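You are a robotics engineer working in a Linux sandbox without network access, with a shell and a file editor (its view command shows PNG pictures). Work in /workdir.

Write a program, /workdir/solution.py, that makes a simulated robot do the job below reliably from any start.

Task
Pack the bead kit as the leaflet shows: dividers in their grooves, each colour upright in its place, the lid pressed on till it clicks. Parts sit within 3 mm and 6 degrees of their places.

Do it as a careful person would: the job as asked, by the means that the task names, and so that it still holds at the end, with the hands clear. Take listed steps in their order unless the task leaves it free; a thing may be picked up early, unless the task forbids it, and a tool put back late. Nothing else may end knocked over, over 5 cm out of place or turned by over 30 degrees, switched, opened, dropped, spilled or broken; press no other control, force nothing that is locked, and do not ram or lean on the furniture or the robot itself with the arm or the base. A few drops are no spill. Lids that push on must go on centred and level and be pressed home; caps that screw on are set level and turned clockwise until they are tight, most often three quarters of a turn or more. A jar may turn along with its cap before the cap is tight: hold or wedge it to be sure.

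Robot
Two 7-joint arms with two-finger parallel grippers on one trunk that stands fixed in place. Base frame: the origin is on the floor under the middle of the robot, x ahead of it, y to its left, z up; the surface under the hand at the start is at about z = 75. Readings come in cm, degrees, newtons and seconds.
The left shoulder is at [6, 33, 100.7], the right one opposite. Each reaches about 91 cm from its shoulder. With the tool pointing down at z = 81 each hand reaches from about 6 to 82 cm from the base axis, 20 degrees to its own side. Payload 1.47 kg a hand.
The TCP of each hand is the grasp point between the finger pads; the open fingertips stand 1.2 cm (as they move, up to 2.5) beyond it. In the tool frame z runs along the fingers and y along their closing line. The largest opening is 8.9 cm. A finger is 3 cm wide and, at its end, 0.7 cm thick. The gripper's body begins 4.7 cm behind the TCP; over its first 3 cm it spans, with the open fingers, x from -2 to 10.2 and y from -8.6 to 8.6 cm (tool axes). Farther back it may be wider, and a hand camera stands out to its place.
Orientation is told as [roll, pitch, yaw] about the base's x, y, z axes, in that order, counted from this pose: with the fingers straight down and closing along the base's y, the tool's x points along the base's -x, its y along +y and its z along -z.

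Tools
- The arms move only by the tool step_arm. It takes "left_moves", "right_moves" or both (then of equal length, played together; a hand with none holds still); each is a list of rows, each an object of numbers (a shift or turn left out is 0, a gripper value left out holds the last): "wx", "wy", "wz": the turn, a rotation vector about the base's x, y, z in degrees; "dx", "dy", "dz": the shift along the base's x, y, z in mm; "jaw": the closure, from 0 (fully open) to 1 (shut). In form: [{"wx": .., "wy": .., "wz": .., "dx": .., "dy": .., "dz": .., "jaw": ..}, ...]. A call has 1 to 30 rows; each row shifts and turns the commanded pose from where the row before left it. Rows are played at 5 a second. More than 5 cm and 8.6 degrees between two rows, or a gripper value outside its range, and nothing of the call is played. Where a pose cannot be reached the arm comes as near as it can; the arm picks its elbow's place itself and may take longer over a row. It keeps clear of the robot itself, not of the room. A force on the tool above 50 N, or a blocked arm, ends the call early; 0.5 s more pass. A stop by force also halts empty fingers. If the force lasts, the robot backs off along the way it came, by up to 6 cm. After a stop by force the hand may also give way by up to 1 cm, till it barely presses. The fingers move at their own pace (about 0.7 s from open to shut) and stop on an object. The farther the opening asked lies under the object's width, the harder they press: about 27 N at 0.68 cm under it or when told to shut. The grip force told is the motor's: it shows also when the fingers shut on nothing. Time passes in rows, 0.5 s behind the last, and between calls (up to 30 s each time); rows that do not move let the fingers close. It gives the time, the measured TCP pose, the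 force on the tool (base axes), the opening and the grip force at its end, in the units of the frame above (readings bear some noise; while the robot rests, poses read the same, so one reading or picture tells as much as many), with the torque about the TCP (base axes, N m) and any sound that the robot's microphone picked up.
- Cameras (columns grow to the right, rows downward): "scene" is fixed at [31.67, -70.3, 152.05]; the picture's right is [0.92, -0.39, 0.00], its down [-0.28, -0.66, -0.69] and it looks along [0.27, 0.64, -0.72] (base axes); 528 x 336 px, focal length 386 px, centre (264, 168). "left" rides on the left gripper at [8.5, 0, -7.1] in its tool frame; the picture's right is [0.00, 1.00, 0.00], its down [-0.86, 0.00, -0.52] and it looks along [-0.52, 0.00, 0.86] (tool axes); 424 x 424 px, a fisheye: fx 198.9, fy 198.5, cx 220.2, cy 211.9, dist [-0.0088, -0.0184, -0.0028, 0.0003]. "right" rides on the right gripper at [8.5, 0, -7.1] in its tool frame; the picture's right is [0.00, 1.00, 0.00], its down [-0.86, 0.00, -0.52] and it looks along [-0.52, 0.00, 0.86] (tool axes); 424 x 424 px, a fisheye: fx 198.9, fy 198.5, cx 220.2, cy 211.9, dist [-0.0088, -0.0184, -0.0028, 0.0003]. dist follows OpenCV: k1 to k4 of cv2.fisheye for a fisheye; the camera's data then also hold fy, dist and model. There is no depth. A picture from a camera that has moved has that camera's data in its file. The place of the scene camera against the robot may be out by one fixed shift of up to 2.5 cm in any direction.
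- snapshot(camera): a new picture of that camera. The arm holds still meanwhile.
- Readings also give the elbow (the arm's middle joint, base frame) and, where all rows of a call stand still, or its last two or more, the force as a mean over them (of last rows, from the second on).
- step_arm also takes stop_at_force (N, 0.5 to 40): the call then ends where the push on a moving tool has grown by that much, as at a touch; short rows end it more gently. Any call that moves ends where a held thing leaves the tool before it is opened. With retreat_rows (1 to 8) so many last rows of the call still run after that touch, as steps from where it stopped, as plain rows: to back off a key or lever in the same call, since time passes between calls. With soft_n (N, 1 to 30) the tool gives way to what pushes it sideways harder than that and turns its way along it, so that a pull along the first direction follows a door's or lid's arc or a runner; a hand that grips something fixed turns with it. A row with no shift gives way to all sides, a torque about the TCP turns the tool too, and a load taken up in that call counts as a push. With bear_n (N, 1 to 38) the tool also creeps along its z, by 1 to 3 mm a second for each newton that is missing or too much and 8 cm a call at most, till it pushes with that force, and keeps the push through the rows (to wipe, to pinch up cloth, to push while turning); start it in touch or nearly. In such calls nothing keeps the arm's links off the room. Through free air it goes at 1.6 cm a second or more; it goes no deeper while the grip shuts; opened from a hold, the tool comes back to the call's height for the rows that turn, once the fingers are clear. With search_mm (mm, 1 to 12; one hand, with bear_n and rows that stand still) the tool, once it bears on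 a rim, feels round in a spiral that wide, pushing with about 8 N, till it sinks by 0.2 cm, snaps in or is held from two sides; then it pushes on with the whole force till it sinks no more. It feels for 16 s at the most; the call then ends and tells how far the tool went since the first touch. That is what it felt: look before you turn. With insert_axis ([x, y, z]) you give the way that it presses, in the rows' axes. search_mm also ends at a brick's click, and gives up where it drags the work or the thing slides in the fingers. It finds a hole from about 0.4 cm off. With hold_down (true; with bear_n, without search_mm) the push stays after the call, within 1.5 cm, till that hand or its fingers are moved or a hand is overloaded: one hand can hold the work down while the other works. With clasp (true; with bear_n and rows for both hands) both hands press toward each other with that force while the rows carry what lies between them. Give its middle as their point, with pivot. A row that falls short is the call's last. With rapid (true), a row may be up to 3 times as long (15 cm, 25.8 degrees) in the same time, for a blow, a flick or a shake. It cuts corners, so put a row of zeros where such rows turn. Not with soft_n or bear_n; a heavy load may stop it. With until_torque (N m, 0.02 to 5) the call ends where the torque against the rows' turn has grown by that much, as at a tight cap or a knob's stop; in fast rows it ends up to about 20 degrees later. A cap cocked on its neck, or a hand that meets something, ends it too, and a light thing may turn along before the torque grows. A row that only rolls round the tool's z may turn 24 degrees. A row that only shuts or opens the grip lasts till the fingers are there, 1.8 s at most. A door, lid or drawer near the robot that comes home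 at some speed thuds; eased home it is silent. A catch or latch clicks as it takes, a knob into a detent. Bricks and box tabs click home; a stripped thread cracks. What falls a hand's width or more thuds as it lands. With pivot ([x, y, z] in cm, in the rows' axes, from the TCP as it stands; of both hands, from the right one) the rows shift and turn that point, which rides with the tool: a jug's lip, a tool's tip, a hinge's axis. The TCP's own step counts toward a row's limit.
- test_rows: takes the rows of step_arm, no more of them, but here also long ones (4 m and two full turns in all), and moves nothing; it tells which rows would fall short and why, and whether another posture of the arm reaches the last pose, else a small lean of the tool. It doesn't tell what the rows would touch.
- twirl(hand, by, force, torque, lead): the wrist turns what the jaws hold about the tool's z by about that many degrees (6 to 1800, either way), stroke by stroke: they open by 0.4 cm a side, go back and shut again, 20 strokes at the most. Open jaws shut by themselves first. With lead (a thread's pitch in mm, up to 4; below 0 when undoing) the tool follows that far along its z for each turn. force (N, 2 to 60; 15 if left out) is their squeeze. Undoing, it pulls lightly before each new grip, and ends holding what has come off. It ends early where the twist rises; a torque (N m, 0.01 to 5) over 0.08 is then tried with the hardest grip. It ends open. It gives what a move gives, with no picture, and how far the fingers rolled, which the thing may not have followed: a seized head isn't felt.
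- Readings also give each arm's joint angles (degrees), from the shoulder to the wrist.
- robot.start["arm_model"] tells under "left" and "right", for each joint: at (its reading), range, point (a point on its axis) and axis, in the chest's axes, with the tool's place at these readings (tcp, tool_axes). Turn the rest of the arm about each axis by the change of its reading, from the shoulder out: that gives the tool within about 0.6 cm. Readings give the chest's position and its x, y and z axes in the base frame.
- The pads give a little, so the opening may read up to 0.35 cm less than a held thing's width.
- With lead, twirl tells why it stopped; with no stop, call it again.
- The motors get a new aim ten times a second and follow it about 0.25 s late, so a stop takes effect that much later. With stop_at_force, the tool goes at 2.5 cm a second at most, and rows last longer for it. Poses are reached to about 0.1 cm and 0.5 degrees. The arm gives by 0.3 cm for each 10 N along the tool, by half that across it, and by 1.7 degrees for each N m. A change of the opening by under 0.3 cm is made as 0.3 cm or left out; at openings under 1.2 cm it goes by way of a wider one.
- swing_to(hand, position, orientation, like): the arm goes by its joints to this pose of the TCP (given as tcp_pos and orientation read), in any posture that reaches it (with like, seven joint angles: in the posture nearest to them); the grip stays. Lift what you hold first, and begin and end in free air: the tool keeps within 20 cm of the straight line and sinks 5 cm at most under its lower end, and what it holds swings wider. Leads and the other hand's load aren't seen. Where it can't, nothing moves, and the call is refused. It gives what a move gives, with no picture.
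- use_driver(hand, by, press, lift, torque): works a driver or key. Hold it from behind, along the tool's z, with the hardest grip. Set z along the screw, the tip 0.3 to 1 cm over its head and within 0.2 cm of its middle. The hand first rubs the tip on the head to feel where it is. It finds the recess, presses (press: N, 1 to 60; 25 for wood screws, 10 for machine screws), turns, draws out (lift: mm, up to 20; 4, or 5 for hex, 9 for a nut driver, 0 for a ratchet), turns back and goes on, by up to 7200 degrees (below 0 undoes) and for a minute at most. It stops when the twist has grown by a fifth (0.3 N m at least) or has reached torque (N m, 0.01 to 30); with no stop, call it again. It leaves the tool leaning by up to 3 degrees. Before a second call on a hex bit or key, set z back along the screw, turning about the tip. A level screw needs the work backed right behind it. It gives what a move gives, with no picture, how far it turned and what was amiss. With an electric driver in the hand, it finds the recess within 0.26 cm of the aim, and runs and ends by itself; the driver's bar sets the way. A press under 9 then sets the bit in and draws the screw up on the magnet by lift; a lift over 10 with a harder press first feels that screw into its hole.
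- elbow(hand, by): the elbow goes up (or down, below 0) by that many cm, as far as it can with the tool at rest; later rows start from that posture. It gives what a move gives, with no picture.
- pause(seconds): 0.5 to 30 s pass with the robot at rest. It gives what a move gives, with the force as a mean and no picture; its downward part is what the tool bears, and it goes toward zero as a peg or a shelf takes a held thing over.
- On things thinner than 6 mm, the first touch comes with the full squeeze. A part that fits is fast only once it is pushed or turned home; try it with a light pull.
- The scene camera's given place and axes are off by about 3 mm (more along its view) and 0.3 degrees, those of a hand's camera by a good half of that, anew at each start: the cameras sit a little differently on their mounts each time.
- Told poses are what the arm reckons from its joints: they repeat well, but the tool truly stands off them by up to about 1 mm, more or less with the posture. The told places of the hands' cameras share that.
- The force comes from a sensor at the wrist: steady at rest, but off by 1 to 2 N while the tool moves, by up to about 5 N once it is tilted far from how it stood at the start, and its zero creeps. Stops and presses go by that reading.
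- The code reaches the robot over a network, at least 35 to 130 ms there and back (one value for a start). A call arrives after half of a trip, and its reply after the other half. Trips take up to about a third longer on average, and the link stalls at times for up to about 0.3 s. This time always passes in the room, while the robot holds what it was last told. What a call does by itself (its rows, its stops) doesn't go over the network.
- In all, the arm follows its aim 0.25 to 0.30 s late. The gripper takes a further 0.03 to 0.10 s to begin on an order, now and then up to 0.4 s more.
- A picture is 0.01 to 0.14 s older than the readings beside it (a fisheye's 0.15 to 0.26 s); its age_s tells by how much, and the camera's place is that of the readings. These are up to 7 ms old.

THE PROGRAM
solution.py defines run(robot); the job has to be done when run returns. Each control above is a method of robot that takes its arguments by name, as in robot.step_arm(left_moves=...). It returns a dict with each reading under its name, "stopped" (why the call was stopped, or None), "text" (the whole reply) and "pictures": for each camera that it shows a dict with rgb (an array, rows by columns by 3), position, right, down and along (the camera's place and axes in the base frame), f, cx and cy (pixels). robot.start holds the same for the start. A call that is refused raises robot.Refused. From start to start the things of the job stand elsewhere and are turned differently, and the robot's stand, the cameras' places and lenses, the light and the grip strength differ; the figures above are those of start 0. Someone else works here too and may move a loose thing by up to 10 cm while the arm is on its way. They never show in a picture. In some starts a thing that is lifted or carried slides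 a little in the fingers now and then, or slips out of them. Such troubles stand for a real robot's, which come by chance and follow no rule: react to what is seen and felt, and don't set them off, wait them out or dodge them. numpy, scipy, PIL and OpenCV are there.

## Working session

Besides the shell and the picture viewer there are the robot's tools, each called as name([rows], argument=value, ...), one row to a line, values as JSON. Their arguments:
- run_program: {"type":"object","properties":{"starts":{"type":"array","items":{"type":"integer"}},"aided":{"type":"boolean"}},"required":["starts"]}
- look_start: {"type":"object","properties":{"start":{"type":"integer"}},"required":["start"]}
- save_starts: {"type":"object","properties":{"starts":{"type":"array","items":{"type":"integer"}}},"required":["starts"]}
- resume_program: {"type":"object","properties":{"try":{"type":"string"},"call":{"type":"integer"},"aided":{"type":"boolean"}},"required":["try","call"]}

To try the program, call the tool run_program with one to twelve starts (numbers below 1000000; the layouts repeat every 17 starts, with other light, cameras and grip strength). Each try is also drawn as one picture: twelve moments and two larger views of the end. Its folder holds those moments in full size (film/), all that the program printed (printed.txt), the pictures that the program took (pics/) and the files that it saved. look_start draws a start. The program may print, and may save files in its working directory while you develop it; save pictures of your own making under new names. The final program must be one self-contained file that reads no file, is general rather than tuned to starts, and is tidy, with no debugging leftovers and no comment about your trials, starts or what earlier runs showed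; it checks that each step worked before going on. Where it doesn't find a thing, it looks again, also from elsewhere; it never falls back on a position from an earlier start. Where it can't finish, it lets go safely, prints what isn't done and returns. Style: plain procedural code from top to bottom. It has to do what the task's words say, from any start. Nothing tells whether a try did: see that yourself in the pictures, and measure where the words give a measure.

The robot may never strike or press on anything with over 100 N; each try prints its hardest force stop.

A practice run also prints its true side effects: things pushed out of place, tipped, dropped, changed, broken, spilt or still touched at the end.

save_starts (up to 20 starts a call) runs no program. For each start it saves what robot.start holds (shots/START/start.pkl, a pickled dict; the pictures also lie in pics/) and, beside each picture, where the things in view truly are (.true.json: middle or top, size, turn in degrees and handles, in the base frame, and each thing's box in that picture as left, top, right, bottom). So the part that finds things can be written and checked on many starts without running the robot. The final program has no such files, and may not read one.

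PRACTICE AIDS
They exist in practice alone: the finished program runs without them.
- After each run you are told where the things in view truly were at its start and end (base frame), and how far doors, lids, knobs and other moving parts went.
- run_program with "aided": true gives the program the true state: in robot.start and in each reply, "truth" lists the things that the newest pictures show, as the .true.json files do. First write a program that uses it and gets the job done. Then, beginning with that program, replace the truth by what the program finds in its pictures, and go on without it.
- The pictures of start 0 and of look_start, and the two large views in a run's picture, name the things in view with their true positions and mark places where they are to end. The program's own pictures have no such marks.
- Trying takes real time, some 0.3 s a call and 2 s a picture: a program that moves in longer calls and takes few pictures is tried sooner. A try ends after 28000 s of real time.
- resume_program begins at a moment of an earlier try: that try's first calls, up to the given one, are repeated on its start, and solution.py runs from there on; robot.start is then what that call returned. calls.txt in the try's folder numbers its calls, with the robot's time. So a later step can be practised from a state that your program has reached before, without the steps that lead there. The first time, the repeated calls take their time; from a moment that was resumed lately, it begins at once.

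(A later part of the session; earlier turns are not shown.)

```bash
cd /workdir && wc -l src/*.py && cat tmp/build.sh
```

```text
   50 src/1_head.py
  524 src/2_vision.py
  263 src/3_motion.py
  615 src/4_job.py
  101 src/devtail.py
 1553 total
#!/bin/bash
# build.sh [final | inject WHAT]
cd /workdir
cat src/[1-9]_*.py > solution.py
[ "$1" = final ] || sed "s/^_INJECT = ''/_INJECT = '$2'/" src/devtail.py >> solution.py
python -m py_compile solution.py && wc -l solution.py
```

```bash
cd /workdir && cat src/1_head.py src/3_motion.py
```

```text
"""Packs the bead kit: dividers, then packs and reels in the leaflet's order, then the lid.

Lengths are in cm and angles in degrees. A pose is [x, y, z, roll, pitch, yaw], and a flat pose
[x, y, z, yaw]. The kit frame has its origin in the middle of the box, its x across the box, away
from the robot, and its y along it.
"""
from contextlib import suppress
from itertools import product

import cv2
import numpy as np
from scipy.ndimage import gaussian_filter1d
from scipy.optimize import minimize
from scipy.spatial.transform import Rotation

# The leaflet: back row, then front row, each from left to right.
LEAFLET = ['red', 'orange', 'yellow', 'green', 'reel', 'reel', 'pink', 'purple', 'blue', 'teal']
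# For each colour: the cap's hue, spread of hue and saturation, then the beads' hue, spread of hue
# and least saturation.
COLOURS = {'red': (-1, 11, 0.72, 3, 13, 0.15), 'orange': (25, 9, 0.77, 22, 11, 0.15),
           'yellow': (48, 11, 0.76, 47, 13, 0.15), 'green': (131, 22, 0.58, 125, 26, 0.1),
           'teal': (173, 18, 0.68, 170, 20, 0.1), 'blue': (222, 18, 0.68, 224, 20, 0.1),
           'purple': (271, 22, 0.54, 274, 26, 0.1), 'pink': (-19, 11, 0.47, -12, 17, 0.12)}

# The kit and its work mat.
TABLE, MAT, FLOOR, RIM = 75.0, 76.2, 76.6, 79.8
MAT_MIDDLE, MAT_HALF = -3.6, (15.6, 35.7)
BOX_HALF, WALL = (5.205, 12.555), 0.22
LID_HALF, LID_PLATE, LID_HANDLE = (5.55, 12.9), 1.42, 3.6
LONG, SHORT, DIVIDER_HEIGHT = 24.4, 9.7, 2.0
CELL = 4.9
RADIUS, HEIGHT, HUB = 1.6, 3.0, 0.4
# How a pack may rest: its tilt, the step of the search round it, and how far it is trusted.
TILTS = [(0, 360, 1.0), (28, 45, 0.97), (58, 45, 0.9), (90, 30, 1.0), (180, 360, 0.95)]

# The robot.
SHOULDER = {'left': np.array([6.0, 33.0]), 'right': np.array([6.0, -33.0])}
SIDE = {'left': 1, 'right': -1}
FULL_OPENING = 8.88
TIP, FINGER = 2.46, 0.85
WRIST, REACH, CROSSING = 27.0, 69.8, 18.0
TRAVEL = 86.0
MEETING, APART = np.array([50.0, 0.0, 96.0]), 5.2
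UP = np.array([0.0, 0.0, 1.0])

state = {}


class Setback(Exception):
    """A step didn't work out; the hand lets go, looks again and has another try."""


# ---------------------------------------------------------------- moving and looking

def call(control, **arguments):
    try:
        state['reading'] = getattr(state['robot'], control)(**arguments)
    except state['robot'].Refused as refusal:
        raise Setback('the robot refused: %s' % refusal)
    return state['reading']['stopped']


def opening_of(hand):
    return state['reading'][hand + '_opening']


def pose_of(hand):
    """The measured [x, y, z, roll, pitch, yaw], with the yaw counted as the wrist is wound."""
    reading = state['reading']
    pose = np.r_[reading[hand + '_tcp_pos'], reading[hand + '_orientation']]
    wound = azimuth(hand, pose) + SIDE[hand] * (180 + reading[hand + '_joint angles'][6])
    pose[5] = wound + wrap(pose[5] - wound)
    return pose


def azimuth(hand, place):
    return bearing(place[:2] - SHOULDER[hand])


def wrist_yaw(hand, place, yaw, period=360):
    """The same yaw, give or take whole periods, within the wrist's range at this place."""
    beyond = (SIDE[hand] * (yaw - azimuth(hand, place)) + 20) % period - 20
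    return azimuth(hand, place) + SIDE[hand] * beyond


def stretch(hand, place, yaw=0, pitch=0):
    """The level distance from the shoulder to the wrist."""
    wrist = place[:2] + WRIST * np.sin(np.radians(pitch)) * heading(yaw)[:2]
    return np.linalg.norm(wrist - SHOULDER[hand])


def strain(hand, place, yaw=0, pitch=0, margin=0):
    """How far a place lies beyond the hand's reach, or within the other arm's room."""
    beyond = max(stretch(hand, place, yaw, pitch) - REACH, -SIDE[hand] * place[1] - CROSSING)
    return max(beyond + margin, 0)


def nearer_hand(place):
    return min(SIDE, key=lambda hand: stretch(hand, place))


def hand_for(*places):
    """The hand at work if it reaches all these places, else the one that reaches them best."""
    return min(SIDE, key=lambda hand: (max(strain(hand, place) for place in places),
                                       hand != state['busy']))


def tool_pose(tips, yaw, pitch=0):
    """The pose that puts the middle of the fingertips at a place."""
    return np.r_[tips - TIP * tool_axes([0, pitch, yaw])[2], 0, pitch, yaw]


def play(hand, goal, step, opening=None, rest=1, **options):
    """Sends the rows from the hand's aim to the goal. Returns why the call stopped, or None."""
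    start = state['aim'][hand]
    way = goal - start
    count = int(np.ceil(max(np.linalg.norm(way[:3]) / step, np.linalg.norm(way[3:]) / 8, 1)))
    if count + rest > 30:
        return (play(hand, start + way / 2, step, opening, 0, **options)
                or play(hand, goal, step, None, rest, **options))
    turns = Rotation.from_euler('xyz', np.linspace(start, goal, count + 1)[:, 3:], degrees=True)
    rows = [dict(zip(('dx', 'dy', 'dz', 'wx', 'wy', 'wz'), map(float, (*way[:3] * 10 / count, *turn))))
            for turn in (turns[1:] * turns[:-1].inv()).as_rotvec(degrees=True)]
    if opening is not None:
        rows[0]['jaw'] = float(np.clip(1 - opening / FULL_OPENING, 0, 1))
    stopped = call('step_arm', **{hand + '_moves': rows + [{'dx': 0}] * rest}, **options)
    state['aim'][hand] = pose_of(hand) if stopped else np.array(goal)
    if stopped and 'left the tool' in stopped:
        raise Setback('it slipped out of the fingers')
    return stopped


def move(hand, goal, step=3.0, opening=None, rest=1):
    """Goes to a pose through free air and checks that the hand got there."""
    for _ in range(3):
        if play(hand, goal, step, opening, rest):
            raise Setback('the arm met something')
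        state['aim'][hand] = goal = np.array(goal)
        miss = pose_of(hand) - goal
        if np.linalg.norm(miss[:3]) < 0.35 and np.linalg.norm(miss[3:]) < 1.2:
            return
        state['aim'][hand] = goal + miss
        if abs(state['reading'][hand + '_joint angles'][0]) > 170:
            straighten(hand)
    raise Setback('the pose is out of reach')


def raised(pose, by):
    return pose + [0, 0, by, 0, 0, 0]


def drawn_back(pose, by):
    return np.r_[pose[:3] - by * tool_axes(pose[3:])[2], pose[3:]]


def rise(hand, z, step=1.5):
    aim = state['aim'][hand]
    if aim[2] < z - 0.05:
        move(hand, raised(aim, z - aim[2]), step, rest=0)


def straighten(hand):
    """Swings a twisted arm back to elbow up, where it is clear of the wall and reaches best."""
    if abs(state['reading'][hand + '_joint angles'][2]) < 35:
        return
    pose = state['aim'][hand].copy()
    pose[1:3] = SIDE[hand] * max(SIDE[hand] * pose[1], 8), max(pose[2], TRAVEL + 6)
    play(hand, pose, 2.0, rest=0)
    way = SIDE[hand] * azimuth(hand, pose)
    wrist = np.clip(SIDE[hand] * pose[5] - way - 180, -170, 170)
    call('swing_to', hand=hand, position=pose[:3].tolist(), orientation=wrap(pose[3:]).tolist(),
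         like=[-float(way), 15, 0, 110, 0, 55, float(wrist)])
    call('pause', seconds=0.5)
    state['aim'][hand] = pose_of(hand)


def travel(hand, goal, opening=None, step=3.0):
    """Goes up, across and down to a pose, once the other hand is out of the way."""
    if state['busy'] not in (None, hand):
        park(state['busy'])
    state['busy'] = hand
    rise(hand, TRAVEL - 1)
    straighten(hand)
    above = raised(goal, max(TRAVEL - 1 - goal[2], 0))
    move(hand, above, step, opening, 1 if above[2] > goal[2] else 2)
    if above[2] > goal[2]:
        move(hand, goal, 1.5, rest=2)


def park(hand):
    rise(hand, TRAVEL + 2)
    straighten(hand)
    aim, place = state['aim'][hand], np.array([58, SIDE[hand] * 35, 94])
    if abs(aim[1]) > abs(place[1]):
        move(hand, np.r_[(aim[:3] + place) / 2, aim[3:]], rest=0)
    move(hand, np.r_[place, 0, 0, SIDE[hand] * 60], rest=0)
    state['busy'] = None


def line_up(hand, goal):
    """Comes down to a pose in short stages that take out what the arm is off sideways."""
    for height in (0.8, 0.4, 0.0):
        error = pose_of(hand) - state['aim'][hand]
        state['aim'][hand] += error * [1, 1, 0, 1, 1, 1]
        if play(hand, raised(goal, height), 1.0, stop_at_force=4):
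            return


def lower(hand, z, force=3, step=0.3):
    """Goes straight down to a height, or to a touch. Tells whether it touched."""
    aim = state['aim'][hand]
    return play(hand, raised(aim, z - aim[2]), step, stop_at_force=force) is not None


def wiggle(hand, goal, size):
    """Bears down lightly while sweeping about a pose, along and across the fingers."""
    swing = size * np.array([0.5, 1, 0.5, 0, -0.5, -1, -0.5, 0])[:, None]
    path = goal[:3] + np.r_[swing * heading(goal[5]), swing * heading(goal[5] + 90), np.zeros((4, 3))]
    steps = np.diff(np.r_[[state['aim'][hand][:3]], path], axis=0) * 10
    rows = [{'dx': float(dx), 'dy': float(dy)} for dx, dy, _ in steps]
    stopped = call('step_arm', **{hand + '_moves': rows}, bear_n=3)
    state['aim'][hand][:3] = [*goal[:2], pose_of(hand)[2]]
    if stopped:
        state['aim'][hand] = pose_of(hand)
        raise Setback('it is stuck')


def feel_in(hand, goal, clear, allowed, beyond=0.3):
    """Lowers a held part to a pose, wiggling it where it is held up. Tells whether it went in.

    The part is clear of everything at that far above the pose, and in when it stops within the
    allowed height of it.
    """
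    line_up(hand, raised(goal, clear))
    for size in (0, 0.12, 0.2, 0.2, 0.3):
        if size:
            wiggle(hand, goal, size)
        lower(hand, goal[2] - beyond, 2 if size else 3)
        if pose_of(hand)[2] <= goal[2] + allowed:
            return True
        state['aim'][hand][2] = pose_of(hand)[2]
    return False


def nudge(hand, top, way, yaw):
    """Slides a thing some way with the shut fingertips on its top. Returns that top's height."""
    travel(hand, tool_pose(top + 1.5 * UP, yaw), opening=0)
    if lower(hand, top[2] + TIP - 0.5, 2):
        play(hand, state['aim'][hand], 1, rest=2, bear_n=2.5)
        play(hand, state['aim'][hand] + np.r_[way[:2], np.zeros(4)], max(np.linalg.norm(way) / 26, 0.06),
             rest=3, bear_n=2.5)
    state['aim'][hand][2] = height = pose_of(hand)[2]
    rise(hand, TRAVEL - 1)
    return height - TIP


def set_opening(hand, opening):
    jaw = float(np.clip(1 - opening / FULL_OPENING, 0, 1))
    call('step_arm', **{hand + '_moves': [{'jaw': jaw}, {'dx': 0}]})
    return opening_of(hand)


def grip(hand, centre, least, most):
    """Shuts the fingers on a thing and notes where its centre is in the tool's frame."""
    if not least < set_opening(hand, 0) < most:
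        raise Setback('the fingers missed it')
    pose = pose_of(hand)
    state['held'] = tool_axes(pose[3:]) @ (centre - pose[:3]) * [1, 0, 1]
    state['width'], state['source'] = opening_of(hand), pose


def carrying_pose(hand, centre, yaw, pitch):
    """The pose that brings the held thing's centre to a place."""
    if opening_of(hand) < state['width'] / 2:
        raise Setback('it is no longer in the fingers')
    return np.r_[centre - state['held'] @ tool_axes([0, pitch, yaw]), 0, pitch, yaw]


def release(hand, opening):
    state['held'] = None
    set_opening(hand, opening)


def let_go(hand):
    """After a setback: puts back whatever the hand still holds, and lifts the hand clear."""
    with suppress(Setback):
        if state['held'] is not None and opening_of(hand) > state['width'] / 2:
            travel(hand, raised(state['source'], 3))
            feel_in(hand, state['source'], 1.5, 0.4, 1.5)
    state['held'] = None
    with suppress(Setback):
        if state['reading'][hand + '_grip_force'] > 5:
            set_opening(hand, opening_of(hand) + 0.8)
        aim = state['aim'][hand]
        play(hand, raised(aim, max(TRAVEL - aim[2], 0)), 1.5)


def look(hand):
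    raw = state['robot'].snapshot(camera=hand)['pictures'][hand]
    tool = pose_of(hand)
    axes = tool_axes(tool[3:])
    mount = state['mount'].setdefault(hand, axes @ (raw['position'] - tool[:3]))
    tool[:3] = raw['position'] - mount @ axes
    cast = state['cast'].setdefault(hand, colour_cast(raw))
    return prepare(raw, tool, opening_of(hand), state['offset'][hand], cast)


def view_pose(hand, x, y, z, turn=35):
    """A pose for looking down from a place of the kit frame, drawn into the arm's easy reach."""
    place = from_kit([x, y, z])
    way = azimuth(hand, place)
    place[:2] = SHOULDER[hand] + np.clip(stretch(hand, place), 38, 63) * heading(way)[:2]
    return np.r_[place, 0, 0, way + SIDE[hand] * turn]
```

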